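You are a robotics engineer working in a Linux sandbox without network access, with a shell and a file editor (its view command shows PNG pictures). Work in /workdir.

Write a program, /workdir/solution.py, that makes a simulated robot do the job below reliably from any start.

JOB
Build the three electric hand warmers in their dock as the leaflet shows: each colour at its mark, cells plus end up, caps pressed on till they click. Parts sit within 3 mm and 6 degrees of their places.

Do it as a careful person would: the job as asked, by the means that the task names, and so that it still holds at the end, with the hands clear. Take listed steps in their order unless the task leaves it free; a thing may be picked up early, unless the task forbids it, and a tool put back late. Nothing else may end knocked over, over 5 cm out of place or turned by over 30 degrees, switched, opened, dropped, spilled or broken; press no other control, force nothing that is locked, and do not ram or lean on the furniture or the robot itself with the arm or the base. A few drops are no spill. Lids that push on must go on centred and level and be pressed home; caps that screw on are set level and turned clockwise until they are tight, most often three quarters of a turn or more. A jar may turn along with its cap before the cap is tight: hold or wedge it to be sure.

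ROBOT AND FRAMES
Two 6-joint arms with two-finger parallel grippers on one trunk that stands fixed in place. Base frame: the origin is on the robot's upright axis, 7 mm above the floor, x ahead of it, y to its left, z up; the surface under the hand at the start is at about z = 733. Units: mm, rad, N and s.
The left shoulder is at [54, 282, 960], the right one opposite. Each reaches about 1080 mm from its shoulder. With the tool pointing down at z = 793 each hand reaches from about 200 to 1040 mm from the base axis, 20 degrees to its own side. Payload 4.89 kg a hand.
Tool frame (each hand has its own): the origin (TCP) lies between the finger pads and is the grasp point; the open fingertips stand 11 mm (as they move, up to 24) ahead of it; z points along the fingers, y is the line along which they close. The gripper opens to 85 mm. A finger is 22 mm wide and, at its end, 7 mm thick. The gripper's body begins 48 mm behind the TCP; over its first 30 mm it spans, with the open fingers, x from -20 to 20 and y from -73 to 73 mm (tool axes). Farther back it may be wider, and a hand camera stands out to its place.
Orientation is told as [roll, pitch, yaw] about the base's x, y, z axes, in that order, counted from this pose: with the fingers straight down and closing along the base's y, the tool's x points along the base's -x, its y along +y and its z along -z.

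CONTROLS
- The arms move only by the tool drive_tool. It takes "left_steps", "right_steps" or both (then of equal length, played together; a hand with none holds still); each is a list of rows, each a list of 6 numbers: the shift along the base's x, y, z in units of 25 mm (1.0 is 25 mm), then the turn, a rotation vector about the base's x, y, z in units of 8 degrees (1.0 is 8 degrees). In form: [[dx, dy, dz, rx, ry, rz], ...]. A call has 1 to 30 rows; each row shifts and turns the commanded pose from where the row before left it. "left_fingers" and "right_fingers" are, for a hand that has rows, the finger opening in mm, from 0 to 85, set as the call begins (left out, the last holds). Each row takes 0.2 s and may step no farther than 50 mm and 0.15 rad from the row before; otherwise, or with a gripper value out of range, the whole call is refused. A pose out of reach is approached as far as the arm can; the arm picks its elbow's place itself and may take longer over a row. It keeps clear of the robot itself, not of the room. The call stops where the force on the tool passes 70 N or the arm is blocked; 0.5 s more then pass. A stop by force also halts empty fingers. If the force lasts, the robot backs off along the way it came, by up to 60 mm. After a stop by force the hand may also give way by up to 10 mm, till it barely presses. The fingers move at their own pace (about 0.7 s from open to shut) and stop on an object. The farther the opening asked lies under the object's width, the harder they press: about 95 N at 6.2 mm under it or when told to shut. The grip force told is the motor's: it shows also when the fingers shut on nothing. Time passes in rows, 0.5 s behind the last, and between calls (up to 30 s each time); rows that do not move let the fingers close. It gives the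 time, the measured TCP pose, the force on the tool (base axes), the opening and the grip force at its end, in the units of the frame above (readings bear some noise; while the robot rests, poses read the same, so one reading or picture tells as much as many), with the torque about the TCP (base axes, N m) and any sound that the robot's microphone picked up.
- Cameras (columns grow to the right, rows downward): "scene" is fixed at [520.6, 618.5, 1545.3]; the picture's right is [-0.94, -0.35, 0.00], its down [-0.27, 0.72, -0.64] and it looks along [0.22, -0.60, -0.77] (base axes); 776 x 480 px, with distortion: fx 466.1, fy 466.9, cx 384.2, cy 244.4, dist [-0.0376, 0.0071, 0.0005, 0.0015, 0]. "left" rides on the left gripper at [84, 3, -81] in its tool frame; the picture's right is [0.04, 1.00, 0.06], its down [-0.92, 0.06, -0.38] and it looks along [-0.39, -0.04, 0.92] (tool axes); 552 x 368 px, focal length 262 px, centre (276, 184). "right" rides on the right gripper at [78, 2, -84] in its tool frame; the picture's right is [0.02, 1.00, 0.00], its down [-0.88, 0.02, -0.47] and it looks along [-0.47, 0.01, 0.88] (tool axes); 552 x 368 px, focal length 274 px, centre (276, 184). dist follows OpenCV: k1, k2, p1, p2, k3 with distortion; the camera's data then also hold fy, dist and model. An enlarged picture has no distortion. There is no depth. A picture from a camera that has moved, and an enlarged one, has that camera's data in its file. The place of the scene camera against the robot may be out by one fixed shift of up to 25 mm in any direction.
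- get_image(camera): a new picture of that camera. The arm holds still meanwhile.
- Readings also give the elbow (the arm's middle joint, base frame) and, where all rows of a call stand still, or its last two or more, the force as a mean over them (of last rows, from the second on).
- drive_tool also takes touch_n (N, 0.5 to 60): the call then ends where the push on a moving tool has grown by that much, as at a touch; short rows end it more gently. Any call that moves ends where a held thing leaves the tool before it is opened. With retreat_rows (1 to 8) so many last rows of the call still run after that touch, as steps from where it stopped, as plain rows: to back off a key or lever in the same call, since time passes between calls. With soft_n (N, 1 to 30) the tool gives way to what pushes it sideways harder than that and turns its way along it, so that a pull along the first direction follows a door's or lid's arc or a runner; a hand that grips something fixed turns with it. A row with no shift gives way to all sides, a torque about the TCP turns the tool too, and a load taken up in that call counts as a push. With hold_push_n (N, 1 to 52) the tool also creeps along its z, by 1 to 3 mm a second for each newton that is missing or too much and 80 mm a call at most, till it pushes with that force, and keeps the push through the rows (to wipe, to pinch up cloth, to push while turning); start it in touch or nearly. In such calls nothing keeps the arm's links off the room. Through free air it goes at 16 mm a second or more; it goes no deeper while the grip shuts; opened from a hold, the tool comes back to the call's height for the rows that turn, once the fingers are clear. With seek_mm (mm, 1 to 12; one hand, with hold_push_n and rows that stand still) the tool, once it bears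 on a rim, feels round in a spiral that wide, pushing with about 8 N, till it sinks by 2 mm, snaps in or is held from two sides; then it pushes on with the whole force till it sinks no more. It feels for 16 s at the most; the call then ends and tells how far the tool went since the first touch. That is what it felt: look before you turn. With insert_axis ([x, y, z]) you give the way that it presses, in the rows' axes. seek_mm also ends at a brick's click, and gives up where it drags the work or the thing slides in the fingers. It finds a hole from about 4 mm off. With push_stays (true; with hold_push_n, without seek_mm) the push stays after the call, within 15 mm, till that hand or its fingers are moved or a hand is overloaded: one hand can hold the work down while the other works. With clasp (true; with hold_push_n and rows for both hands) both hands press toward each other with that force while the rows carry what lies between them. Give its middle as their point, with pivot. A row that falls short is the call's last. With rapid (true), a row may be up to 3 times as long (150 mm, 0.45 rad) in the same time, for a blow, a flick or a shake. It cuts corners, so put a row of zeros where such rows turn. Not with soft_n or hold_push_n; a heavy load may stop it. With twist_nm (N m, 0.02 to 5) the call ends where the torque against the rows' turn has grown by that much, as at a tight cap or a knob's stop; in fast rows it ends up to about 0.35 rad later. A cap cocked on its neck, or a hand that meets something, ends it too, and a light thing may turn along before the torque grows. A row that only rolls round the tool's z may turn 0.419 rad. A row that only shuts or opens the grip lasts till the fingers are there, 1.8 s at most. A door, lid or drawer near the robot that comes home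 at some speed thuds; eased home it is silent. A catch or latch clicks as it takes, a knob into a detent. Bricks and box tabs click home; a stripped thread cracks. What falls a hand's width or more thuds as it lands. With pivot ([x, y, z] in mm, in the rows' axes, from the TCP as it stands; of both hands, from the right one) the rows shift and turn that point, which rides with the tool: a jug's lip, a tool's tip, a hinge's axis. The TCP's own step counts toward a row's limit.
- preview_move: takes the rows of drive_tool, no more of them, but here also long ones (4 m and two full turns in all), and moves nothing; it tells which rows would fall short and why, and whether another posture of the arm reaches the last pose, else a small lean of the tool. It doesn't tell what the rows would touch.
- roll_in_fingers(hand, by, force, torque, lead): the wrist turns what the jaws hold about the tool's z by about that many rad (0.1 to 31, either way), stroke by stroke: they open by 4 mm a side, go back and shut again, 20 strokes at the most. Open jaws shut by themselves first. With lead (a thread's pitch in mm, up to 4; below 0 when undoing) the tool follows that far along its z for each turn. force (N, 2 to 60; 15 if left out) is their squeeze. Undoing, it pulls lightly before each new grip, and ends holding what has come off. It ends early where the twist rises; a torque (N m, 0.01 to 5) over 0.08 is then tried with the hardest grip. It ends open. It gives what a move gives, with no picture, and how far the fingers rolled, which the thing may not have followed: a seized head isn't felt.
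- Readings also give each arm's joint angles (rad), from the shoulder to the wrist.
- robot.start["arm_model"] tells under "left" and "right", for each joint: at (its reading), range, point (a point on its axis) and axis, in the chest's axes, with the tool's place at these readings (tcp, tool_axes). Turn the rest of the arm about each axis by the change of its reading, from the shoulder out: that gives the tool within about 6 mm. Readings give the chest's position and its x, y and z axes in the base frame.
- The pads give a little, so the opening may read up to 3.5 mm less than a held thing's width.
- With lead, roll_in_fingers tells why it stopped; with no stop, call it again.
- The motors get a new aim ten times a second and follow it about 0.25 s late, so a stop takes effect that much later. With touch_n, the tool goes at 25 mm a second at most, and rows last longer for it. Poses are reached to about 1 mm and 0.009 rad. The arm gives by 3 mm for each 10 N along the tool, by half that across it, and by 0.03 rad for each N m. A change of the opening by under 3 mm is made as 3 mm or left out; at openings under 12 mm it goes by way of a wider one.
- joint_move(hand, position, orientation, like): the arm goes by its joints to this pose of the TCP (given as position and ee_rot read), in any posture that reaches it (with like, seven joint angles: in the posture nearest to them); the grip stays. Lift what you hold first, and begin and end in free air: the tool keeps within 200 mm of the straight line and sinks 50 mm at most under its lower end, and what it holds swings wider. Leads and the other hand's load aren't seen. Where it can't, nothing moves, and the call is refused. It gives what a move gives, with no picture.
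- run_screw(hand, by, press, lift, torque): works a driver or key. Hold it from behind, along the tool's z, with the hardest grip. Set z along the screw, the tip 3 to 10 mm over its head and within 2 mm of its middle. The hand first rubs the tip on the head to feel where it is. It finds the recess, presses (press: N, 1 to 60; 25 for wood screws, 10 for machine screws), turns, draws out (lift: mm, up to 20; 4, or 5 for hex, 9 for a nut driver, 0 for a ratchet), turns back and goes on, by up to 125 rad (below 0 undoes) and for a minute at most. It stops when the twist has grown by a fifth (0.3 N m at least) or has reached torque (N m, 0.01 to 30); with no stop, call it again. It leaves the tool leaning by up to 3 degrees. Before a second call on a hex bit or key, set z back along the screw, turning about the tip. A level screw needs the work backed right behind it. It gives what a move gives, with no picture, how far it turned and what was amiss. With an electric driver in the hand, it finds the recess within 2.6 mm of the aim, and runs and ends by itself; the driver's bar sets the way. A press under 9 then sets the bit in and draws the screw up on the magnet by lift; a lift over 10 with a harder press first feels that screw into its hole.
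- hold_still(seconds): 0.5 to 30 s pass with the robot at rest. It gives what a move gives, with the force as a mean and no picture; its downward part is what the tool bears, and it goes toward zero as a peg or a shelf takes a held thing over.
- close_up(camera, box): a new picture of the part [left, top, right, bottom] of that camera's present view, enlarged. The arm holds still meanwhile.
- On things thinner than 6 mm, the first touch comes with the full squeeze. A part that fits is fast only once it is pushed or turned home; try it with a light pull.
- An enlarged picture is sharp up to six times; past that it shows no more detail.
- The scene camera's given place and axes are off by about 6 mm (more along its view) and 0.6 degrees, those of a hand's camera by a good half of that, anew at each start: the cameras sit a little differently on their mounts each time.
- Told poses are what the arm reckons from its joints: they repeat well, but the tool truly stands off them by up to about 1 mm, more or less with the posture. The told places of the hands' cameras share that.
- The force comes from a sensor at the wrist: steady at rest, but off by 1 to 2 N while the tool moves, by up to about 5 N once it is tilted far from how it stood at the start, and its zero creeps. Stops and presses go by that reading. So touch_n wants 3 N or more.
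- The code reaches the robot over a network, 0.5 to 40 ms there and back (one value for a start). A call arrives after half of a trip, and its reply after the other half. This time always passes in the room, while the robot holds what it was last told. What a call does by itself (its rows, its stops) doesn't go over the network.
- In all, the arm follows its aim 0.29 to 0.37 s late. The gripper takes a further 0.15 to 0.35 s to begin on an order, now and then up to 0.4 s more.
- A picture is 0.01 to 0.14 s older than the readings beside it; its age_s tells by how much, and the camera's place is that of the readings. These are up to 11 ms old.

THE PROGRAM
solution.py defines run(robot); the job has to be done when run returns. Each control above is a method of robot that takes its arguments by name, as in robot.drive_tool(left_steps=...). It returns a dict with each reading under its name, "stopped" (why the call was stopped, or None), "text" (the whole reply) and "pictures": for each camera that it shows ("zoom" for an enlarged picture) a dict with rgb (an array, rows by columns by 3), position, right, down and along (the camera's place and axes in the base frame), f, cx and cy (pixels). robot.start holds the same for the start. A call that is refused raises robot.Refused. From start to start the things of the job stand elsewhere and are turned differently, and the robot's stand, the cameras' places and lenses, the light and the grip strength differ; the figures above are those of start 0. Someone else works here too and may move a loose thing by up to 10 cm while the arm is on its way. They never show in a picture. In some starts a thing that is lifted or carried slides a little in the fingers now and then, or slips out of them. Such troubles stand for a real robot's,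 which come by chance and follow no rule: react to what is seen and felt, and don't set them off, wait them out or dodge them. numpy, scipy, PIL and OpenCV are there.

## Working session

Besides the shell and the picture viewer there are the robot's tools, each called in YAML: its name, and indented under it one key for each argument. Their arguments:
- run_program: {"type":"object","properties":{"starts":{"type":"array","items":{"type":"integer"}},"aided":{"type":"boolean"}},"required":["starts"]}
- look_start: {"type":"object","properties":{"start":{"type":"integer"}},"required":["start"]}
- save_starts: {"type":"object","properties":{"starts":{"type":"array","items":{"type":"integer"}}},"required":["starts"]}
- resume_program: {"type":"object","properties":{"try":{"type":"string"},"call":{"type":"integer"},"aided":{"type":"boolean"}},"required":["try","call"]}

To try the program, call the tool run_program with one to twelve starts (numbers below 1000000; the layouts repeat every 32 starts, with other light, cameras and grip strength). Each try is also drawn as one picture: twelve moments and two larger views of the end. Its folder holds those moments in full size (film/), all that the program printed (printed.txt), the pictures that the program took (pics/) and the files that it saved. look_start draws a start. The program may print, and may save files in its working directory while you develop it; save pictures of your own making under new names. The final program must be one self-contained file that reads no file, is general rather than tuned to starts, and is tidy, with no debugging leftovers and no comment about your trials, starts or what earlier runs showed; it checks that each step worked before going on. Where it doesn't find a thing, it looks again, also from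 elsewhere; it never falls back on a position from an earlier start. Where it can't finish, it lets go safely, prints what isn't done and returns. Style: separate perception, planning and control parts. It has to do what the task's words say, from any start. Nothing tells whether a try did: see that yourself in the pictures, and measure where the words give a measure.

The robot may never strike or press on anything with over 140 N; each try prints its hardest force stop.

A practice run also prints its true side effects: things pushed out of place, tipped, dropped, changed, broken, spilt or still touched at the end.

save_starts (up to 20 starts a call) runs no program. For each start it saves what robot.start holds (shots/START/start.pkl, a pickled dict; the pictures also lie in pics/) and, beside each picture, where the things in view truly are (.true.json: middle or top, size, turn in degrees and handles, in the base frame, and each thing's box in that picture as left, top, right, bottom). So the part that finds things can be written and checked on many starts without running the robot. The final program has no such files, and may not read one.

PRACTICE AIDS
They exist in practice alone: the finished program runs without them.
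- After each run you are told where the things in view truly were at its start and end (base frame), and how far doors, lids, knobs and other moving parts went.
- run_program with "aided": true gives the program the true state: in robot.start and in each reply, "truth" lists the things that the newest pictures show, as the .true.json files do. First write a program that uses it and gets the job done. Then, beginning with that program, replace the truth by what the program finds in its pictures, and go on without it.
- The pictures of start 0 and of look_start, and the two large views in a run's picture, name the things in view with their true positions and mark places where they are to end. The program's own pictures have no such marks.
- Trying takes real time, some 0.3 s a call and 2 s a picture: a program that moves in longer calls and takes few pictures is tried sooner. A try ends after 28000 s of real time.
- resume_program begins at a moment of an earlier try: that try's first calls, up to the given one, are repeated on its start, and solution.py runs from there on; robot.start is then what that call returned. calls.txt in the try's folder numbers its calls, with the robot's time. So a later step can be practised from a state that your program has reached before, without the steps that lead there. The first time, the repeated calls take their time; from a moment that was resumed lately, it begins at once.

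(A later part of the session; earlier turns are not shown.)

```bash
cd /workdir && cat src/1_models.py src/2_vision.py src/3_dock.py
```

```text
"""Builds three electric hand warmers in their dock.

The file has five parts: models (the shapes of the parts and of the hand), perception
(finding those shapes in pictures), planning (grasps and paths), control (driving the
arms) and the job itself.  Lengths are in mm, poses are 4 x 4 matrices.
"""
import collections
import copy
import functools
import itertools
from dataclasses import dataclass, replace

import cv2
import numpy as np
from scipy import ndimage
from scipy.optimize import least_squares, linear_sum_assignment
from scipy.spatial import ConvexHull
from scipy.spatial.transform import Rotation

# ======================================================================================
# Models
# ======================================================================================

SIDES = {"left": 1, "right": -1}
COLOURS = ("pink", "teal", "purple")
TOP, AROUND, BOTTOM = 1, 0, -1
UP = np.array([0.0, 0.0, 1.0])
FINGERS_DOWN = np.diag([-1.0, 1.0, -1.0, 1.0])


def shift(x=0.0, y=0.0, z=0.0):
    pose = np.eye(4)
    pose[:3, 3] = x, y, z
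    return pose


def turn(x=0.0, y=0.0, z=0.0):
    """The pose of a rotation vector given in degrees."""
    pose = np.eye(4)
    pose[:3, :3] = cv2.Rodrigues(np.radians([x, y, z]))[0]
    return pose


def inverse(pose):
    out = np.eye(4)
    out[:3, :3] = pose[:3, :3].T
    out[:3, 3] = -pose[:3, 3] @ pose[:3, :3]
    return out


def apply(pose, points):
    return np.asarray(points) @ pose[:3, :3].T + pose[:3, 3]


def placed(pose, position):
    """The same orientation at another position."""
    out = pose.copy()
    out[:3, 3] = position
    return out


def nudge(vector):
    """The pose of a six-vector: a shift and a rotation vector in degrees."""
    return shift(*vector[:3]) @ turn(*vector[3:6])


def as_vector(pose):
    return np.r_[pose[:3, 3], Rotation.from_matrix(pose[:3, :3]).as_rotvec(degrees=True)]


def unit(vector):
    return vector / (np.linalg.norm(vector, axis=-1, keepdims=True) + 1e-12)


def angle_between(a, b):
    return np.degrees(np.arccos(np.clip(unit(a) @ unit(b), -1, 1)))


def heading(vector):
    return np.degrees(np.arctan2(vector[1], vector[0]))


def wrapped(degrees):
    return (degrees + 180) % 360 - 180


def ring(length, width, radius, z, x=0.0, y=0.0):
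    """The outline of a level rectangle with rounded corners."""
    corners = []
    for k, (sx, sy) in enumerate([(1, 1), (-1, 1), (-1, -1), (1, -1)]):
        angles = np.pi / 2 * (k + np.linspace(0, 1, 7 if radius else 1))
        corners.append(np.c_[x + sx * (length / 2 - radius) + radius * np.cos(angles),
                             y + sy * (width / 2 - radius) + radius * np.sin(angles),
                             np.full(len(angles), z)])
    return np.vstack(corners)


def circle(diameter, z):
    return ring(diameter, diameter, diameter / 2, z)


def solid(*rings):
    return np.vstack(rings)


def box_corners(low, high):
    return np.array(list(itertools.product(*zip(low, high))), float)


def spread(outline, gap):
    """Evenly spaced points along a closed outline, and its direction at each."""
    legs = np.roll(outline, -1, 0) - outline
    ends = np.cumsum(np.linalg.norm(legs, axis=1))
    count = max(int(ends[-1] / gap), 4)
    along = (np.arange(count) + 0.5) * ends[-1] / count
    leg = np.searchsorted(ends, along)
    direction = unit(legs[leg])
    return outline[leg] + legs[leg] - direction * (ends[leg] - along)[:, None], direction


class Shape:
    """What a thing looks like: convex solids, lines drawn on them, and patches of paint.

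    A patch is given by its paint, the end that it lies on (TOP, BOTTOM or AROUND) and some outlines.
    """

    def __init__(self, solids, lines=(), patches=(), scale=1.0):
        self.solids = [points * scale for points in solids]
        self.lines = [points * scale for points in lines]
        self.patches = [(paint, end, np.vstack([spread(outline * scale, 6)[0] for outline in outlines]))
                        for paint, end, outlines in patches]
        self.faces = [np.unique(ConvexHull(points).equations.round(5), axis=0) for points in self.solids]
        self.corners = np.vstack(self.solids)
        self.low, self.high = self.corners.min(0), self.corners.max(0)
        self.size = self.high - self.low
        self.middle = (self.low + self.high) / 2

    def hides(self, points, eye):
        """Which of the points the shape covers as seen from the eye, all in its own frame."""
        hidden = np.zeros(len(points), bool)
        for faces in self.faces:
            height = points @ faces[:, :3].T + faces[:, 3] + 0.15
            slope = (eye - points) @ faces[:, :3].T + 1e-9
            crossing = -height / slope
            hidden |= np.where(slope < 0, crossing, 0).max(1).clip(0) < np.where(slope > 0, crossing, 1).min(1)
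        return hidden


# Nominal sizes; the whole set is larger or smaller by a scale that is measured on the dock.
DOCK_PITCH = 85.0
DOCK_HEIGHT = 24.0
POCKET_DEPTH = 10.0
MARK_OFFSET = -31.0
BAY_OFFSET = 11.0


def dock_shape(scale):
    """The dock, with its origin in the middle of its top."""
    top = ring(280, 90, 16.5, 0)
    lines = [top]
    for x in (-DOCK_PITCH, 0, DOCK_PITCH):
        lines += [ring(52.5, 30.75, 0, 0, x), ring(43.4, 11.1, 4.3, 1, x, MARK_OFFSET)]
    return Shape([solid(top, ring(280, 90, 16.5, -DOCK_HEIGHT))], lines, scale=scale)


def part_shapes(scale):
    """The parts, upright, each with its origin in the middle of its underside."""
    def case(z, inset=0.0):
        return ring(51.3 - 2 * inset, 30 - 2 * inset, max(7.5 - inset, 1), z)

    def body(z, inset=0.0):
        return ring(45.6 - 2 * inset, 24.3 - 2 * inset, 3.7 - inset, z)

    def block(z, inset=0.0):
        return ring(45.2 - 2 * inset, 23.7 - 2 * inset, max(3.25 - inset, 1), z)

    bays = [ring(20.3, 20.3, 3.5, 63.7, x) for x in (-BAY_OFFSET, BAY_OFFSET)]
    mouth = ring(49.7, 28.4, 6, 0)
    return {
        "core": Shape([solid(case(0, 1.8), case(2), case(14.2)), solid(body(14.2), body(63.7))],
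                      [body(63.7), body(14.3), *bays],
                      [("dark", AROUND, [body(22), body(38), body(54), body(63.7, 2)]),
                       ("tint", AROUND, [case(6), case(11), case(14.2, 1.4), case(0, 6)])], scale),
        "shell": Shape([solid(case(0), case(44))],
                       [case(44), ring(48.05, 26.65, 2.5, 44), mouth],
                       [("tint", AROUND, [case(8), case(22), case(36), case(44, 0.8)])], scale),
        "cap": Shape([solid(case(0), case(32), case(33.6, 1.5))],
                     [circle(9.1, 34.1), mouth],
                     [("tint", AROUND, [case(6), case(17), case(28), case(33.6, 5)]),
                      ("pale", TOP, [circle(4, 34.1)]), ("not pale", BOTTOM, [circle(4, 0)])], scale),
        "cell": Shape([solid(circle(15.4, 0), circle(18.15, 1.4), circle(18.15, 62.3), circle(15.4, 63.7))],
                      [circle(13.75, 64.3), circle(8, 65.2)],
                      [("green", AROUND, [circle(18.15, z) for z in (22, 34, 46, 58)]),
                       ("not green", TOP, [circle(8, 65.2)]), ("green", BOTTOM, [circle(8, 0)])], scale),
        "bridge": Shape([solid(block(0), block(9.9), block(11, 1.1)), solid(circle(8.1, 11), circle(8.1, 14.5))],
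                        [ring(31.9, 6.6, 0, 11.2), circle(8.1, 14.5)],
                        [("dark", AROUND, [block(5), block(11, 2.5), block(11, 4.5)]),
                         ("pale", TOP, [circle(3.5, 14.5)]), ("not pale", BOTTOM, [circle(3.5, 0)])], scale),
    }


PAD_WIDTH = 22.0
PAD_LENGTH = 37.5
FULL_OPENING = 85.0


def fingertip(opening):
    """How far the fingertips stand ahead of the TCP; they swing forward as they close."""
    return 11 + np.sqrt(57.5 ** 2 - (37 - (FULL_OPENING - opening) / 2) ** 2) - 44


def mirrored(boxes):
    return boxes + [((x0, -y1, z0), (x1, -y0, z1)) for (x0, y0, z0), (x1, y1, z1) in boxes]


def pad_shape(opening):
    """The two finger pads in the tool frame."""
    face = ring(PAD_WIDTH, 2 * PAD_LENGTH, 4.5, 0)[:, :2]
    face[:, 1] = face[:, 1].clip(0) + fingertip(opening) - PAD_LENGTH
    return Shape([solid(*(np.insert(face, 1, side * (opening / 2 + y), 1) for y in (0, 6.6))) for side in (1, -1)])


def gripper_boxes(opening):
    """The fingers and the palm as boxes (low corner, high corner) in the tool frame."""
    inner, tip = opening / 2, fingertip(opening)
    return mirrored([
        ((-11, inner, tip - PAD_LENGTH), (11, inner + 7, tip)),
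        ((-8, inner + 7, tip - 40), (8, inner + 13.5, tip - 7)),
        ((-11, inner + 7, tip - 40), (11, inner + 21, tip - 32)),
        ((-20, inner, tip - 62), (20, inner + 33, tip - 38)),
        ((-20, 0, -100), (20, min(75, inner + 58), -48)),
    ]) + [((-39, -44, -150), (39, 44, -64))]


# ======================================================================================
# Perception: pictures, and fitting shapes to their edges
# ======================================================================================

HUES = {"pink": (322, 372), "teal": (145, 205), "purple": (245, 315), "tint": (105, 376), "green": (65, 150),
        "wood": (19, 50)}
SWELL = 0.15  # by about so much glare and blur make outlines look too wide or too narrow


def ramp(value, low, high):
    return np.clip((value - low) / (high - low), 0, 1)


def told_pose(picture):
    pose = shift(*picture["position"])
    left, _, right = np.linalg.svd(np.c_[picture["right"], picture["down"], picture["along"]])
    pose[:3, :3] = left @ right
    return pose


def look_up(image, pixels):
    """The image's values at an array of (column, row) places with two leading axes."""
    return cv2.remap(image, pixels.astype(np.float32), None, cv2.INTER_LINEAR, borderMode=cv2.BORDER_REPLICATE)


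class Camera:
    """A camera: its lens, where it sits on the tool, and its colour cast."""

    def __init__(self, picture, tool):
        self.told_mount = inverse(tool) @ told_pose(picture)
        self.mount = self.told_mount.copy()
        self.focal = picture["f"]
        self.centre = np.array([picture["cx"], picture["cy"]])
        self.frame = np.array(picture["rgb"].shape[1::-1])
        pixels = picture["rgb"].reshape(-1, 3) + 1.0
        grey = np.median(pixels[pixels.sum(1) >= np.median(pixels.sum(1))], 0)
        self.gains = grey.mean() / grey


class View:
    """One picture, with the pose of the tool that carried its camera."""

    def __init__(self, picture, camera, opening=None):
        self.rgb = np.ascontiguousarray(picture["rgb"], np.uint8)
        self.camera = camera
        self.focal = picture["f"]
        self.centre = np.array([picture["cx"], picture["cy"]]) - 0.5
        self.frame = np.array(self.rgb.shape[1::-1])
        self.tool = told_pose(picture) @ inverse(camera.told_mount)
        self.opening = opening
        self.gripper = [] if opening is None else [(self.tool, *box) for box in gripper_boxes(opening)]

    def tones(self):
        """Lightness and two colour differences, weighted so that edges count alike in each."""
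        roots = 16 * np.sqrt(self.rgb.astype(np.float32) + 4)
        tones = cv2.transform(roots, np.array([[0.58, 0.58, 0.58], [1.8, -1.8, 0], [0.9, 0.9, -1.8]]))
        return np.dstack([cv2.GaussianBlur(tones[..., 0], (0, 0), 0.7), cv2.GaussianBlur(tones[..., 1:], (0, 0), 1.1)])

    @property
    def pose(self):
        return self.tool @ self.camera.mount

    @property
    def eye(self):
        return self.pose[:3, 3]

    def moved(self, change):
        view = copy.copy(self)
        view.tool = change @ self.tool
        view.gripper = [(view.tool, low, high) for _, low, high in self.gripper]
        return view

    def project(self, points):
        local = apply(inverse(self.pose), points)
        return self.centre + self.focal * local[..., :2] / np.maximum(local[..., 2:], 1.0)

    def rays(self, pixels):
        flat = (np.atleast_2d(pixels) - self.centre) / self.focal
        return unit(np.c_[flat, np.ones(len(flat))] @ self.pose[:3, :3].T)

    def on_level(self, pixels, z):
        rays = self.rays(pixels)
        return self.eye + rays * (z - self.eye[2]) / np.minimum(rays[:, 2:], -0.05)

    def detail_at(self, point):
        """Pixels for each mm."""
        return self.focal / np.linalg.norm(self.eye - point)

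    def frames(self, points, margin=4):
        pixels = self.project(points)
        return ((pixels > margin) & (pixels < self.frame - 1 - margin)).all(-1)

    def shows(self, points, blockers=()):
        """Which points are in the picture and behind neither the gripper nor a box (pose, low, high)."""
        seen = self.frames(points)
        boxes = [*self.gripper, *blockers]
        if boxes and seen.any():
            poses, lows, highs = (np.array(column, float) for column in zip(*boxes))
            starts = (points[seen] - poses[:, None, :3, 3]) @ poses[:, :3, :3]
            ways = unit(self.eye - points[seen]) @ poses[:, :3, :3] + 1e-9
            first, second = (lows[:, None] - starts) / ways, (highs[:, None] - starts) / ways
            enters, leaves = np.minimum(first, second).max(2), np.maximum(first, second).min(2)
            seen[seen] = ~(np.maximum(enters, 0.8) < leaves).any(0)
        return seen

    def clear_of(self, things=()):
        """An image that is 1 except on the gripper and on the things, which are given by their corners."""
        mask = np.ones(self.rgb.shape[:2], np.uint8)
        gripper = [apply(pose, box_corners(np.subtract(low, 2), np.add(high, 2))) for pose, low, high in self.gripper]
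        for corners in [*gripper, *things]:
            cv2.fillConvexPoly(mask, cv2.convexHull(self.project(corners).clip(-5000, 5000).round().astype(np.int32)), 0)
        return mask

    def paints(self):
        rgb = cv2.GaussianBlur((self.rgb * self.camera.gains).astype(np.float32), (0, 0), 0.6)
        hue, saturation, value = cv2.split(cv2.cvtColor(rgb, cv2.COLOR_RGB2HSV))
        value = value / np.percentile(value[::4, ::4], 80)
        coloured = ramp(saturation, 0.16, 0.3) * ramp(saturation * value, 0.05, 0.1)
        images = {paint: coloured * ramp((high - low) / 2 - np.abs(wrapped(hue - (low + high) / 2)), -5, 5)
                  for paint, (low, high) in HUES.items()}
        images["dark"] = ramp(value, 0.65, 0.45) * (1 - coloured)
        images["pale"] = ramp(value, 0.45, 0.65) * (1 - coloured)
        images["not pale"], images["not green"] = 1 - images["pale"], 1 - images["green"]
        return {paint: (255 * image).astype(np.uint8) for paint, image in images.items()}

    def paint(self, name):
        """An image of how well each pixel matches a paint, from 0 to 1."""
        return self.paints[name].astype(np.float32) / 255


def best_views(views, point, count=6):
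    """The views that show the point in the finest detail."""
    showing = [view for view in views if view.frames(point, 15) and view.shows(point[None])[0]]
    return sorted(showing, key=lambda view: -view.detail_at(point))[:count]


@dataclass
class Edges:
    """Points on a shape's visible edges, each with the picture's edges found across it.

    The search line of a point has PLACES places.  `pull` tells by how many places the
    point moves along that line for each mm that it is shifted, and `swell` the same for each
    mm by which outlines look too wide.  `strength` is above zero at the places where the
    picture has an edge, and `offset` tells exactly where that lies.
    """
    PLACES = 33
    points: np.ndarray
    pull: np.ndarray
    swell: np.ndarray
    strength: np.ndarray
    offset: np.ndarray

    @staticmethod
    def joined(many):
        return Edges(*(np.concatenate([vars(one)[name] for one in many]) for name in vars(many[0])))

    def slopes(self, frame):
        """Places moved for each mm and degree of a nudge in the given frame, and for each mm of swell."""
        pull = self.pull @ frame[:3, :3]
        return np.c_[pull, np.radians(np.cross(apply(inverse(frame), self.points), pull)), self.swell]

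    def attraction(self, blur):
        """For each place: how much edge lies near it, and where."""
        places = np.arange(self.PLACES)
        kernel = np.exp(-0.5 * ((places[:, None] - places) / blur) ** 2)
        near = self.strength @ kernel
        return near, (self.strength * self.offset) @ kernel / (near + 1e-9)

    def support(self):
        """The share of the points that lie on an edge; a mere few points bear out little."""
        return float((self.strength * ramp(np.abs(self.offset), 3.0, 1.5)).max(1).sum() / max(len(self.points), 40))


def find_edges(shape, pose, view, reach, blockers=()):
    """Searches the picture up to `reach` mm to each side of the shape's visible edges."""
    eye = apply(inverse(pose), view.eye)
    pixel = np.linalg.norm(eye - shape.middle) / view.focal
    outlines = [points[cv2.convexHull(view.project(apply(pose, points)).astype(np.float32), returnPoints=False)[:, 0]]
                for points in shape.solids]
    samples = [spread(outline, max(2.5 * pixel, 2.0)) for outline in outlines + shape.lines]
    points, tangents = (np.vstack(column) for column in zip(*samples))
    on_outline = np.arange(len(points)) < sum(len(sample[0]) for sample in samples[:len(outlines)])
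    keep = ~shape.hides(points, eye)
    keep[keep] = view.shows(apply(pose, points[keep]), blockers)
    points, tangents = apply(pose, points[keep]), tangents[keep] @ pose[:3, :3].T
    if not len(points):
        return Edges(points, points, np.zeros(0), *np.zeros((2, 0, Edges.PLACES)))

    pixels = view.project(points)
    motion = np.stack([view.project(points + 0.01 * axis) - pixels for axis in np.eye(3)], 1) * 100
    along = unit(np.einsum("nij,ni->nj", motion, tangents))
    across = np.c_[along[:, 1], -along[:, 0]]
    half = Edges.PLACES // 2
    step = max(reach / pixel / half, 0.5)
    line = pixels[:, None] + across[:, None] * step * np.arange(-half - 2, half + 3)[:, None]
    before, middle, after = (look_up(view.tones, line + side * 1.2 * along[:, None]) for side in (-1, 0, 1))
    tones = (before + middle + after) / 3
    contrast = np.linalg.norm(tones[:, 2:] - tones[:, :-2], axis=2) / np.sqrt(2 * step)
    slanted = np.linalg.norm(after - before, axis=2)[:, 2:-2] / 2.4
    left, here, right = contrast[:, :-2], contrast[:, 1:-1], contrast[:, 2:]
    strength = ((here > left) & (here >= right)) * ramp(here - slanted, 4, 14)
    offset = np.arange(-half, half + 1) + (0.5 * (left - right) / np.minimum(left - 2 * here + right, -1e-6)).clip(-1, 1)
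    return Edges(points, np.einsum("nij,nj->ni", motion, across) / step, on_outline[keep] / (pixel * step), strength, offset)


def settle(edges, slopes, stiffness, rest, starts, blurs):
    """Lets each start slide onto the nearest edges against springs to `rest`; gives the best end."""
    rows = np.arange(len(slopes))
    products = (slopes[:, :, None] * slopes[:, None, :]).reshape(len(slopes), -1)
    moves = starts

    def places():
        return np.clip(np.rint(moves @ slopes.T).astype(int) + Edges.PLACES // 2, 0, Edges.PLACES - 1)

    for blur in blurs:
        near, target = edges.attraction(blur)
        trust = near / (near + 0.3) / (4 * blur ** 2)
        for _ in range(3):
            at = places()
            weights = trust[rows, at]
            normal = (weights @ products).reshape(len(moves), len(rest), -1) + np.diag(stiffness)
            force = (weights * target[rows, at]) @ slopes + stiffness * rest
            moves = np.linalg.solve(normal, force[..., None])[..., 0]
    merit = np.log1p(near[rows, places()] / 0.3).sum(1) / 4 - 0.5 * (moves - rest) ** 2 @ stiffness
    return moves[merit.argmax()]


def fit_pose(shape, pose, views, freedom, blockers=(), frame=None, reaches=(8, 3, 1.5)):
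    """Moves a shape onto the edges in the views; gives its pose and the edges' support.

    `freedom` tells how far the pose may be out, in mm and degrees along the axes of
    `frame`, which are those of the base at the shape's middle unless given.
    """
    frame = shift(*apply(pose, shape.middle)) if frame is None else frame
    freedom = np.r_[np.maximum(freedom, 1e-3), SWELL]
    local = inverse(frame) @ pose
    moved = np.eye(4)
    scatter = np.random.default_rng(0).normal(size=(40, 7)) * freedom
    scatter[0] = 0
    for reach in reaches:
        found = [find_edges(shape, frame @ moved @ local, view, reach, blockers) for view in views]
        if sum(len(edges.points) for edges in found) < 12:
            return pose, 0.0
        edges = Edges.joined(found)
        starts, blurs = (scatter[:1], (1.5, 1.0)) if reach == reaches[-1] else (scatter * reach / reaches[0], (3, 1.5))
        rest = np.r_[-as_vector(moved), 0]
        moved = moved @ nudge(settle(edges, edges.slopes(frame @ moved), freedom ** -2.0, rest, starts, blurs))
    pose = frame @ moved @ local
    return pose, Edges.joined([find_edges(shape, pose, view, 4, blockers) for view in views]).support()


# ======================================================================================
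# Perception: the dock, which also serves to calibrate the hand cameras
# ======================================================================================

WORK_LEVEL = 740.0  # about where the table is; its height is then measured on the dock


def blobs(image, least):
    """The middles of the patches of at least so many pixels where the image is over a half."""
    _, _, stats, middles = cv2.connectedComponentsWithStats((image > 0.5).astype(np.uint8))
    return middles[1:][stats[1:, cv2.CC_STAT_AREA] >= least]


def dock_guesses(view):
    """Dock poses that fit three differently coloured marks in a row."""
    level = WORK_LEVEL + DOCK_HEIGHT
    marks = [view.on_level(blobs(view.paint(colour), 25), level) for colour in COLOURS]
    for triple in itertools.product(*marks):
        for k in range(3):
            first, middle, last = np.roll(triple, k, 0)
            if (abs(np.linalg.norm(last - first) / (2 * DOCK_PITCH) - 1) < 0.2
                    and np.linalg.norm((first + last) / 2 - middle) < 6):
                scale = np.linalg.norm(last - first) / (2 * DOCK_PITCH)
                for flip in (0, 180):
                    pose = shift(*(first + middle + last) / 3) @ turn(z=heading(last - first) + flip)
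                    yield pose @ shift(y=-MARK_OFFSET * scale), scale


def find_dock(views):
    """The dock's rough pose and scale, or None."""
    best, most = None, 0.0
    for view in views:
        for pose, scale in dock_guesses(view):
            shape = dock_shape(scale)
            pose, support = fit_pose(shape, pose, [view], [3, 3, 3, 0.3, 0.3, 1])
            evidence = support * view.shows(apply(pose, np.vstack(shape.lines))).mean()
            if support > 0.6 and evidence > most:
                best, most = (shift(*pose[:3, 3]) @ turn(z=heading(pose[:3, 0])), scale), evidence
    return best


def sightings(shape, pose, view, freedom, reaches):
    """Points of the shape and the pixels where this view alone shows them: a list of one or none."""
    pose, support = fit_pose(shape, pose, [view], freedom, reaches=reaches)
    points = find_edges(shape, pose, view, 2).points[::6]
    return [(view, apply(inverse(pose), points), view.project(points))] if support > 0.65 and len(points) > 12 else []


def calibrate(views, dock, scale):
    """Fits the cameras' mounts, the dock's pose and its scale to how the dock and the fingers appear."""
    cameras = list(dict.fromkeys(view.camera for view in views))
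    freedom = np.r_[20, 20, 20, 1e-3, 1e-3, 3, 10, np.tile([4, 4, 4, 0.4, 0.4, 0.4], len(cameras))]
    of_dock, of_fingers = [], []
    for view in views:
        of_dock += sightings(dock_shape(scale), dock, view, [8, 8, 6, 0.4, 0.4, 1], (24, 8, 3, 1.5))
        unmasked = copy.copy(view)
        unmasked.gripper = []
        of_fingers += sightings(pad_shape(view.opening), view.tool, unmasked, [4, 4, 4, 0.4, 0.4, 0.4], (14, 5, 2, 1))

    def misses(view, points, pixels):
        mm = np.linalg.norm(view.eye - points.mean(0)) / view.focal
        return (view.project(points) - pixels).ravel() * mm * 6 / np.sqrt(len(points))

    def misfit(change):
        for camera, vector in zip(cameras, change[7:].reshape(-1, 6)):
            camera.mount = camera.told_mount @ nudge(vector)
        pose, growth = dock @ nudge(change), 1 + change[6] / 100
        return np.concatenate([misses(view, apply(pose, points * growth), pixels) for view, points, pixels in of_dock]
                              + [misses(view, apply(view.tool, points), pixels) for view, points, pixels in of_fingers]
                              + [change / freedom])

    change = least_squares(misfit, np.zeros(len(freedom)), loss="soft_l1", x_scale=freedom).x
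    misfit(change)
    return dock @ nudge(change), scale * (1 + change[6] / 100)


def read_marks(views, dock, scale):
    """For each colour, how far along the dock its mark lies."""
    places = np.array([-DOCK_PITCH, 0, DOCK_PITCH])
    votes = np.zeros((len(COLOURS), len(places)))
    for view, (k, x) in itertools.product(views, enumerate(places)):
        points = apply(dock, spread(ring(30, 4, 0, 1, x, MARK_OFFSET), 4)[0] * scale)
        points = points[view.shows(points)]
        if len(points):
            votes[:, k] += [look_up(view.paint(colour), view.project(points)[None]).sum() for colour in COLOURS]
    return dict(zip(COLOURS, places[linear_sum_assignment(-votes)[1]] * scale))
```

```bash
cd /workdir && cat src/4_room.py src/5_parts.py
```

```text
# ======================================================================================
# Perception: the table seen from above, and what stands in the way on it
# ======================================================================================

class Grid:
    """Square cells over a stretch of the table; rows run along x, columns along y."""

    def __init__(self, low, high, step):
        self.low, self.step = np.array(low, float), step
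        self.shape = tuple(int(n) for n in np.ceil((np.array(high) - self.low) / step))

    def cells(self, points):
        """Row and column of the cell under each point; beyond the border, of the nearest cell."""
        index = np.rint((np.asarray(points)[..., :2] - self.low) / self.step).astype(int)
        return index[..., 0].clip(0, self.shape[0] - 1), index[..., 1].clip(0, self.shape[1] - 1)

    def places(self, rows, columns):
        return self.low + self.step * np.stack([rows, columns], -1)

    def filled(self, image, points, value):
        """The image, with the value drawn over the convex outline of the points."""
        sixteenths = np.rint((points[:, 1::-1] - self.low[::-1]) / self.step * 16).astype(np.int32)
        return cv2.fillConvexPoly(image, cv2.convexHull(sixteenths), float(value), shift=4)

    def lay(self, view, image, z):
        """An image of the view, as it falls on the level z."""
        lens = np.array([[view.focal, 0, view.centre[0]], [0, view.focal, view.centre[1]], [0, 0, 1]])
        level = np.c_[[0, self.step, 0], [self.step, 0, 0], np.r_[self.low, z] - view.eye]
        return cv2.warpPerspective(image, lens @ view.pose[:3, :3].T @ level, self.shape[::-1],
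                                   flags=cv2.INTER_LINEAR | cv2.WARP_INVERSE_MAP)


WORKSPACE = ((350, -900), (1250, 750))
TRAY_FLOOR = 6.0
TRAY_RIM = 11.2
RIM_WIDTH = 4.2
SOCKET_HEIGHT = 22.0
LEAFLET_WIDTH, LEAFLET_DEPTH, LEAFLET_SLOPE = 405.0, 170.0, 61.0


def disc(radius):
    return cv2.getStructuringElement(cv2.MORPH_ELLIPSE, (2 * round(radius) + 1,) * 2)


def best_rectangle(places, worth):
    """The corners of the rectangle that takes in most of the places' worth."""
    options = []
    for angle in np.arange(0, 90, 0.5):
        axes = turn(z=angle)[:2, :2]
        ends, gain = [], 0
        for along in (places @ axes).T:
            order = along.argsort()
            sums = worth[order].cumsum()
            ends.append(along[order[[sums.argmin(), sums.argmax()]]])
            gain += np.ptp(sums)
        options.append((gain, np.c_[ends[0][[0, 1, 1, 0]], ends[1][[0, 0, 1, 1]]] @ axes.T))
    return max(options, key=lambda option: option[0])[1]


def find_trays(views, z):
    """The four corners of each wooden tray."""
    grid = Grid(*WORKSPACE, 3)
    wood, pale = (sum(grid.lay(view, view.paint(paint) * view.clear_of(), z) for view in views) for paint in ("wood", "pale"))
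    worth = wood / (wood + pale + 0.4) - 0.5
    wooden = cv2.morphologyEx((worth > 0).astype(np.uint8), cv2.MORPH_OPEN, disc(2))
    trays = []
    for contour in cv2.findContours(wooden, cv2.RETR_EXTERNAL, cv2.CHAIN_APPROX_SIMPLE)[0]:
        size = np.multiply(cv2.minAreaRect(contour)[1], grid.step)
        if 120 < size.min() and size.max() < 420:
            near = cv2.dilate(cv2.fillConvexPoly(0 * wooden, cv2.convexHull(contour), 1), disc(4)) > 0
            trays.append(best_rectangle(grid.places(*np.nonzero(near)), worth[near]))
    return trays


def fit_rims(views, tray, table):
    """The tray's corners, once each side is moved onto the edges of its rim."""
    fitted = tray.copy()
    for ends in ([k - 1, k] for k in range(4)):
        first, last = corners = np.c_[tray[ends], [table, table]]
        top = ring(np.linalg.norm(last - first) - 30, RIM_WIDTH, 0, TRAY_RIM, y=RIM_WIDTH / 2)
        pose = shift(*(first + last) / 2) @ turn(z=heading(last - first))
        seen, support = fit_pose(Shape([solid(top, top * [1, 1, 0])], [top]), pose, best_views(views, pose[:3, 3]),
                                 [0, 4, 0, 0, 0, 1], frame=pose, reaches=(12, 4, 2))
        fitted[ends] += (support > 0.35) * (apply(seen @ inverse(pose), corners) - corners)[:, :2]
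    return fitted


def find_sockets(views, tray, table, scale):
    """The top outlines of the six sockets for cells, if this tray has them."""
    places = [(x * scale, y * scale) for x in (10, 80) for y in (-72.5, 2.5, 77.5)]
    outer, inner = ([ring(size * scale, size * scale, 2.5, SOCKET_HEIGHT, *place) for place in places]
                    for size in (27.5, 21.5))
    shape = Shape([solid(top, top * [1, 1, 0.3]) for top in outer], outer + inner)
    middle = np.r_[tray.mean(0), table]
    views = best_views(views, middle)
    fits = [fit_pose(shape, shift(*middle) @ turn(z=heading(tray[1] - tray[0]) + quarter), views, [3, 3, 0.5, 0, 0, 1])
            for quarter in (0, 90, 180, 270)]
    pose, support = max(fits, key=lambda fit: fit[1])
    return [apply(pose, top) for top in outer] if support > 0.4 else []


def clutter(view, known, table):
    """Two images: where the view shows something other than bare table, and where it can tell.

    It cannot tell behind the gripper and in front of known things, given by their corners.
    """
    telling = cv2.erode(view.clear_of(known), disc(4))
    tones = cv2.GaussianBlur(view.tones, (0, 0), 0.8)
    detail = np.linalg.norm(tones - cv2.GaussianBlur(tones, (0, 0), 2.0), axis=2)
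    busy = (detail > 2.0 + 2 * np.percentile(detail, 35)) | (view.paint("pale") < 0.02)
    busy = cv2.morphologyEx(busy * telling, cv2.MORPH_OPEN, np.ones((2, 2)))
    busy = cv2.morphologyEx(busy, cv2.MORPH_CLOSE, disc(25 * view.focal / (view.eye[2] - table)))
    return np.dstack([busy * telling, telling]).astype(np.float32)


def table_top(grid, bare, known):
    """The cells that the table covers, short of its very edge: the rectangle of its bare cells and known things."""
    worth = grid.filled(np.full(grid.shape, -0.4, np.float32), grid.places(*np.nonzero(bare)), 0.05) + 0.55 * bare
    for corners in known:
        grid.filled(worth, corners, 0.6)
    rows, columns = np.indices(grid.shape)[:, ::2, ::2].reshape(2, -1)
    corners = best_rectangle(grid.places(rows, columns), worth[rows, columns])
    return grid.filled(np.zeros(grid.shape, np.uint8), corners + 15 * unit(corners.mean(0) - corners), 1) > 0


def find_obstacles(views, grid, table, known, leaflet):
    """Top outlines of the things that are not among the known ones, the table's bare cells, and all its cells.

    A cell counts as taken from the table up to the first level through which several views see bare table.
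    """
    images = [clutter(view, known + [solid(*leaflet)] if leaflet else known, table) for view in views]

    def votes(z):
        return cv2.split(sum(grid.lay(view, image, table + z) for view, image in zip(views, images)))

    busy, telling = votes(5)
    bare = largest_patch(ndimage.binary_opening(busy < 0.5 * telling - 0.5, disc(2)))
    top = table_top(grid, bare, known)
    standing = ndimage.binary_opening(top & (busy > 0.7 * telling) & (telling > 1.5), np.ones((3, 3)))
    heights = np.zeros(grid.shape, np.float32)
    for z in range(15, 260, 10):
        busy, telling = votes(z)
        standing &= telling - busy < 0.7 + 0.25 * telling
        heights[standing] = z + 10

    obstacles = []
    labels, count = ndimage.label(ndimage.binary_dilation(heights > 0, disc(2)))
    for label in range(1, count + 1):
        cells = np.argwhere((labels == label) & (heights > 0))
        tiles = (cells - cells.min(0)) * grid.step // 160 @ [100, 1]
        for piece in (cells[tiles == tile] for tile in np.unique(tiles)):
            if len(piece) * grid.step ** 2 > 200:
                height = np.percentile(heights[tuple(piece.T)], 90)
                obstacles.append(np.c_[grid.places(*piece.T), np.full(len(piece), table + height)])
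    return obstacles, bare, top


def largest_patch(cells):
    labels = ndimage.label(cells)[0]
    return labels == np.bincount(labels.ravel(), minlength=2)[1:].argmax() + 1


def leaflet_foot(views, dock, table):
    """The pose of the leaflet's lower edge, or None.

    The leaflet leans back behind the dock, in the plane where the views agree on its print.
    """
    grid = Grid((10, -400), (170, 400), 4)
    views = best_views(views, np.r_[dock[:2, 3] + [210, 0], table + 50], 10)
    prints = [(cv2.GaussianBlur(view.tones, (0, 0), 1.5) - cv2.GaussianBlur(view.tones, (0, 0), 5))[..., 0].clip(-12, 12)
              * cv2.erode(view.clear_of(), disc(8)) for view in views]

    def agreement(foot):
        flatten = inverse(foot @ turn(y=-LEAFLET_SLOPE))
        laid = np.reshape([grid.lay(view.moved(flatten), image, 0) for view, image in zip(views, prints)], (-1, *grid.shape))
        return (laid.sum(0) ** 2 - (laid ** 2).sum(0)).mean(0)

    feet = [shift(dock[0, 3] + x, dock[1, 3], table) @ turn(z=yaw) for x in range(60, 300, 4) for yaw in range(-30, 31)]
    profiles = np.array([agreement(foot) for foot in feet])
    scores = profiles.mean(1)
    if scores.max() <= 4 * scores.std():
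        return None
    printed = ndimage.gaussian_filter1d(ramp(profiles[scores.argmax()], 0, scores.max()), 3)
    middle = ndimage.uniform_filter1d(printed, round(0.9 * LEAFLET_WIDTH / grid.step), mode="constant").argmax()
    return feet[scores.argmax()] @ shift(y=grid.places(0, middle)[1])


def find_leaflet(views, dock, table):
    """The top outlines of steps that cover the leaflet, which is placed by its border and its ruled lines."""
    foot = leaflet_foot(views, dock, table)
    if foot is None:
        return []
    views, fits = best_views(views, apply(foot, [30, 0, 50]), 10), []
    for width in LEAFLET_WIDTH * np.linspace(0.94, 1.06, 7):
        slope = turn(y=-LEAFLET_SLOPE) @ shift(0.35 * width)
        sheet, back, *rules = (apply(slope, ring(0.7 * width, share * width, 0, z))
                               for share, z in ((1, 0), (1, -1), (0.485, 0), (0.002, 0)))
        fits.append((width, *fit_pose(Shape([solid(sheet, back)], rules), foot, views, [2, 20, 0, 0, 0, 0.5],
                                      frame=foot, reaches=(50, 15, 5))))
    width, foot, _ = max(fits, key=lambda fit: fit[2])
    rise = np.tan(np.radians(LEAFLET_SLOPE))
    return [apply(foot, ring(LEAFLET_DEPTH - x, width + 20, 0, rise * (x + 6), (LEAFLET_DEPTH + x) / 2))
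            for x in range(-3, 155, 3)]


# ======================================================================================
# Perception: the loose parts
# ======================================================================================

# The ways in which a part can rest, each with the range of turns that look different.
RESTS = {"upright": (np.eye(4), 180), "broad side": (turn(x=90), 360), "narrow side": (turn(y=90), 360),
         "upside down": (turn(x=180), 180)}
LOOSE_FREEDOM = (3, 3, 1, 3, 3, 7)
ASKEW_FREEDOM = (3, 3, 3, 10, 10, 10)


@dataclass(eq=False)
class Part:
    """A part in some pose; `merit` tells from 0 to 1 how well pictures bear that out."""
    kind: str
    shape: Shape
    pose: np.ndarray
    colour: str = ""
    merit: float = 0.0

    def __str__(self):
        return f"{self.colour} {self.kind}".strip()

    @property
    def solids(self):
        return [apply(self.pose, points) for points in self.shape.solids]

    @property
    def corners(self):
        return apply(self.pose, self.shape.corners)

    @property
    def tipped(self):
        """By how many quarter turns the part is off upright."""
        return round(angle_between(self.pose[:3, 2], UP) / 90)

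    @property
    def middle(self):
        return apply(self.pose, self.shape.middle)

    @property
    def top(self):
        return apply(self.pose, self.shape.high * UP)

    @property
    def box(self):
        return self.pose, self.shape.low, self.shape.high

    def turns_end_to(self, end, view):
        return end == AROUND or angle_between(end * self.pose[:3, 2], view.eye - self.middle) < 62

    def end_for_end(self):
        return replace(self, pose=self.pose @ shift(*self.shape.middle) @ turn(x=180) @ shift(*-self.shape.middle))

    def overlaps(self, other):
        if np.linalg.norm(self.middle - other.middle) > 80:
            return False
        lattice = np.array(list(itertools.product((-0.3, 0, 0.3), repeat=3)))
        for one, two in ((self, other), (other, self)):
            inner = apply(inverse(two.pose) @ one.pose, one.shape.middle + lattice * one.shape.size)
            if (np.abs(inner - two.shape.middle) < 0.42 * two.shape.size).all(1).any():
                return True
        return False


def rests_of(kind):
    return [rest for rest in RESTS if (kind, rest) != ("cell", "narrow side")]


def resting(shape, rest):
    """The pose in which the shape rests that way on the level z = 0, its middle over the origin."""
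    pose = RESTS[rest][0] @ shift(*-shape.middle)
    return shift(z=-apply(pose, shape.corners)[:, 2].min()) @ pose


def patch_pixels(part, points, view, blockers):
    """Where the view shows those of the part's surface points that it can see."""
    points = apply(part.pose, points[~part.shape.hides(points, apply(inverse(part.pose), view.eye))])
    return view.project(points[view.shows(points, blockers)])[None]


def likeness(part, views, blockers):
    """From 0 to 1: whether those of the part's patches that can be seen have the right paint.

    The ends of a lying part may be in deep shade, so they only tip the balance.
    """
    firm, faint = [], []
    for paint, end, points in part.shape.patches:
        facing = [view for view in views if part.turns_end_to(end, view)]
        places = [(view, patch_pixels(part, points, view, blockers)) for view in facing]
        samples = [(value / 255, view.detail_at(part.middle) ** 2)
                   for view, pixels in places if pixels.size for value in look_up(view.paints[paint], pixels)[0]]
        if len(samples) >= 3:
            values, weights = zip(*samples)
            (faint if end != AROUND and part.tipped == 1 else firm).append(np.average(values, weights=weights))
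    if not firm:
        return 0.0
    return float(ramp(min(firm), 0.04, 0.25) * ramp(np.mean(firm), 0.2, 0.45) * (0.6 + 0.4 * np.mean(faint or 1)))


def hue_of(part, views, blockers):
    points = next(points for paint, _, points in part.shape.patches if paint == "tint")
    total = np.zeros(3)
    for view in views:
        pixels = patch_pixels(part, points, view, blockers)
        if pixels.size:
            total += look_up(view.paint("tint"), pixels)[0] @ (look_up(view.rgb, pixels)[0] * view.camera.gains)
    return float(cv2.cvtColor(total.astype(np.float32)[None, None], cv2.COLOR_RGB2HSV)[0, 0, 0])


def refit(part, views, freedom=LOOSE_FREEDOM, blockers=(), **options):
    """The part moved to where the views show its edges, with their support as its merit."""
    pose, support = fit_pose(part.shape, part.pose, views, freedom, blockers, **options)
    return replace(part, pose=pose, merit=support)


def judged(part, views, blockers=()):
    """The fitted part, with a merit that also takes in its paint."""
    return replace(part, merit=part.merit * likeness(part, views, blockers))


def telling_views(part, views, count):
    """The best few views of the part, and the best ones of each of its ends."""
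    chosen = []
    for end in (AROUND, TOP, BOTTOM):
        facing = [view for view in views if part.turns_end_to(end, view)]
        chosen += best_views(facing, part.middle, count if end == AROUND else 2)
    return list(dict.fromkeys(chosen))


class PaintSpace:
    """For each small cube over the table, the share of views that show the parts' paints there.

    Where a view shows one of the known parts, it has no say.
    """
    PAINTS = ("tint", "green", "dark")

    def __init__(self, views, grid, table, known):
        self.origin, self.step = np.r_[grid.low, table], grid.step
        self.levels = table + np.arange(0, 150, grid.step)
        total = np.zeros((len(self.levels), *grid.shape, 4), np.float32)
        for view in views:
            holes = disc(6 * view.focal / (view.eye[2] - table))
            layers = [cv2.morphologyEx(view.paint(paint), cv2.MORPH_CLOSE, holes) for paint in self.PAINTS]
            image = np.dstack([*layers, np.ones_like(layers[0])]) * view.clear_of([part.corners for part in known])[..., None]
            for level, z in zip(total, self.levels):
                level += grid.lay(view, image, z)
        *sums, self.votes = total.transpose(3, 1, 2, 0).copy()
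        self.shares = dict(zip(self.PAINTS, sums / np.maximum(self.votes, 2)))

    def scores(self, shape, poses, cubes):
        """For each pose about each cube: how far the shape has its paint inside it and not around it."""
        size = self.shares["tint"].shape
        columns = cubes[:, :1] * size[1] + cubes[:, 1:2]

        def paint_at(pose, growth):
            samples = []
            for paint, end, points in shape.patches:
                if end == AROUND:
                    points = apply(pose, points + growth * 2 * (points - shape.middle) / shape.size)[::2]
                    x, y, z = np.rint(points / self.step).astype(int).T
                    z = (z + cubes[:, 2:]).clip(0, size[2] - 1)
                    samples.append(self.shares[paint].take((columns + x * size[1] + y) * size[2] + z, mode="clip"))
            return np.hstack(samples).mean(1)

        return np.array([paint_at(pose, -2.5) - 0.7 * paint_at(pose, 7) for pose in poses])

    def resting_poses(self, shape, rests, floor, area):
        """Likely poses of a shape that rests flat on the floor, somewhere in the area."""
        cubes = np.c_[np.argwhere(area), np.rint((floor[area] - self.origin[2]) / self.step).astype(int)]
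        nearby = ndimage.uniform_filter(self.shares[shape.patches[0][0]], (5, 5, 1))
        cubes = cubes[nearby[tuple((cubes + [0, 0, 2]).T)] > 0.3]
        for rest in rests * (len(cubes) > 0):
            poses = [turn(z=yaw) @ resting(shape, rest) for yaw in range(0, RESTS[rest][1], 12)]
            scores = self.scores(shape, poses, cubes)
            best = np.zeros(area.shape, np.float32)
            best[cubes[:, 0], cubes[:, 1]] = scores.max(0)
            peaks = (best == cv2.dilate(best, disc(12 / self.step))) & (best > 0.3)
            for k in np.nonzero(peaks[cubes[:, 0], cubes[:, 1]])[0]:
                yield shift(*self.origin + self.step * cubes[k]) @ poses[scores[:, k].argmax()]

    def any_poses(self, shape, floor, area, count):
        """Likely poses of a shape in any attitude, at so many lumps of its paint near enough to the floor."""
        shares, blur = self.shares[shape.patches[0][0]], shape.size.prod() ** (1 / 3) / self.step
        lumps = ndimage.gaussian_filter(shares, blur / 5) - ndimage.gaussian_filter(shares, blur / 1.5)
        lumps *= area[..., None] * self.votes / (self.votes + 3)
        borne = self.levels < cv2.dilate(floor, disc(4))[..., None] + shape.size.max() / 2 + 10
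        peaks = np.argwhere((lumps == ndimage.maximum_filter(lumps, 13)) & (lumps > 0.1) & borne)
        attitudes = [turn(*vector) @ shift(*-shape.middle) for vector in Rotation.random(600, 0).as_rotvec(degrees=True)]
        for peak in peaks[np.argsort(-lumps[tuple(peaks.T)])[:count]]:
            cubes = peak + list(itertools.product(range(-3, 4), repeat=3))
            cubes = cubes[cubes[:, 2] >= 0]
            scores, chosen = self.scores(shape, attitudes, cubes), []
            for k in np.argsort(-scores.max(1)):
                if len(chosen) < 10 and all(np.abs((attitudes[k] * other)[:3, :3].sum(0)).min() < 0.93 for other in chosen):
                    chosen.append(attitudes[k])
                    yield shift(*self.origin + self.step * cubes[scores[k].argmax()]) @ attitudes[k]


def try_candidates(candidates, views, count, blockers, freedom=LOOSE_FREEDOM):
    """The candidates that have some merit once each is fitted in its best few views."""
    fitted = []
    for candidate in candidates:
        swallowed = any(other.merit > 0.55 and other.shape.size.prod() > 2.5 * candidate.shape.size.prod()
                        and other.overlaps(candidate) for other in fitted)
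        if not swallowed:
            around = [other.box for other in blockers if not other.overlaps(candidate)]
            telling = telling_views(candidate, views, count)
            fitted.append(judged(refit(candidate, telling, freedom, around), telling, around))
    return [part for part in fitted if part.merit > 0.3]


def winners(parts, least):
    """The best of the parts, no two in the same place; in doubt a part counts as upright."""
    def rank(part):
        return part.merit * (0.88 if part.tipped else 1.0)

    chosen = []
    for part in sorted(parts, key=rank, reverse=True):
        if rank(part) > least and not any(part.overlaps(other) for other in chosen):
            chosen.append(part)
    return chosen


def name_colours(parts, colours, views, blockers):
    """Gives each of some parts of one kind another of the colours, by its hue."""
    hues = [hue_of(part, best_views(views, part.middle, 4), [other.box for other in blockers if other is not part])
            for part in parts]
    misfit = wrapped(np.array(hues)[:, None] - [np.mean(HUES[colour]) for colour in colours]) ** 2
    for row, column in zip(*linear_sum_assignment(misfit)):
        parts[row].colour = colours[column]
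```

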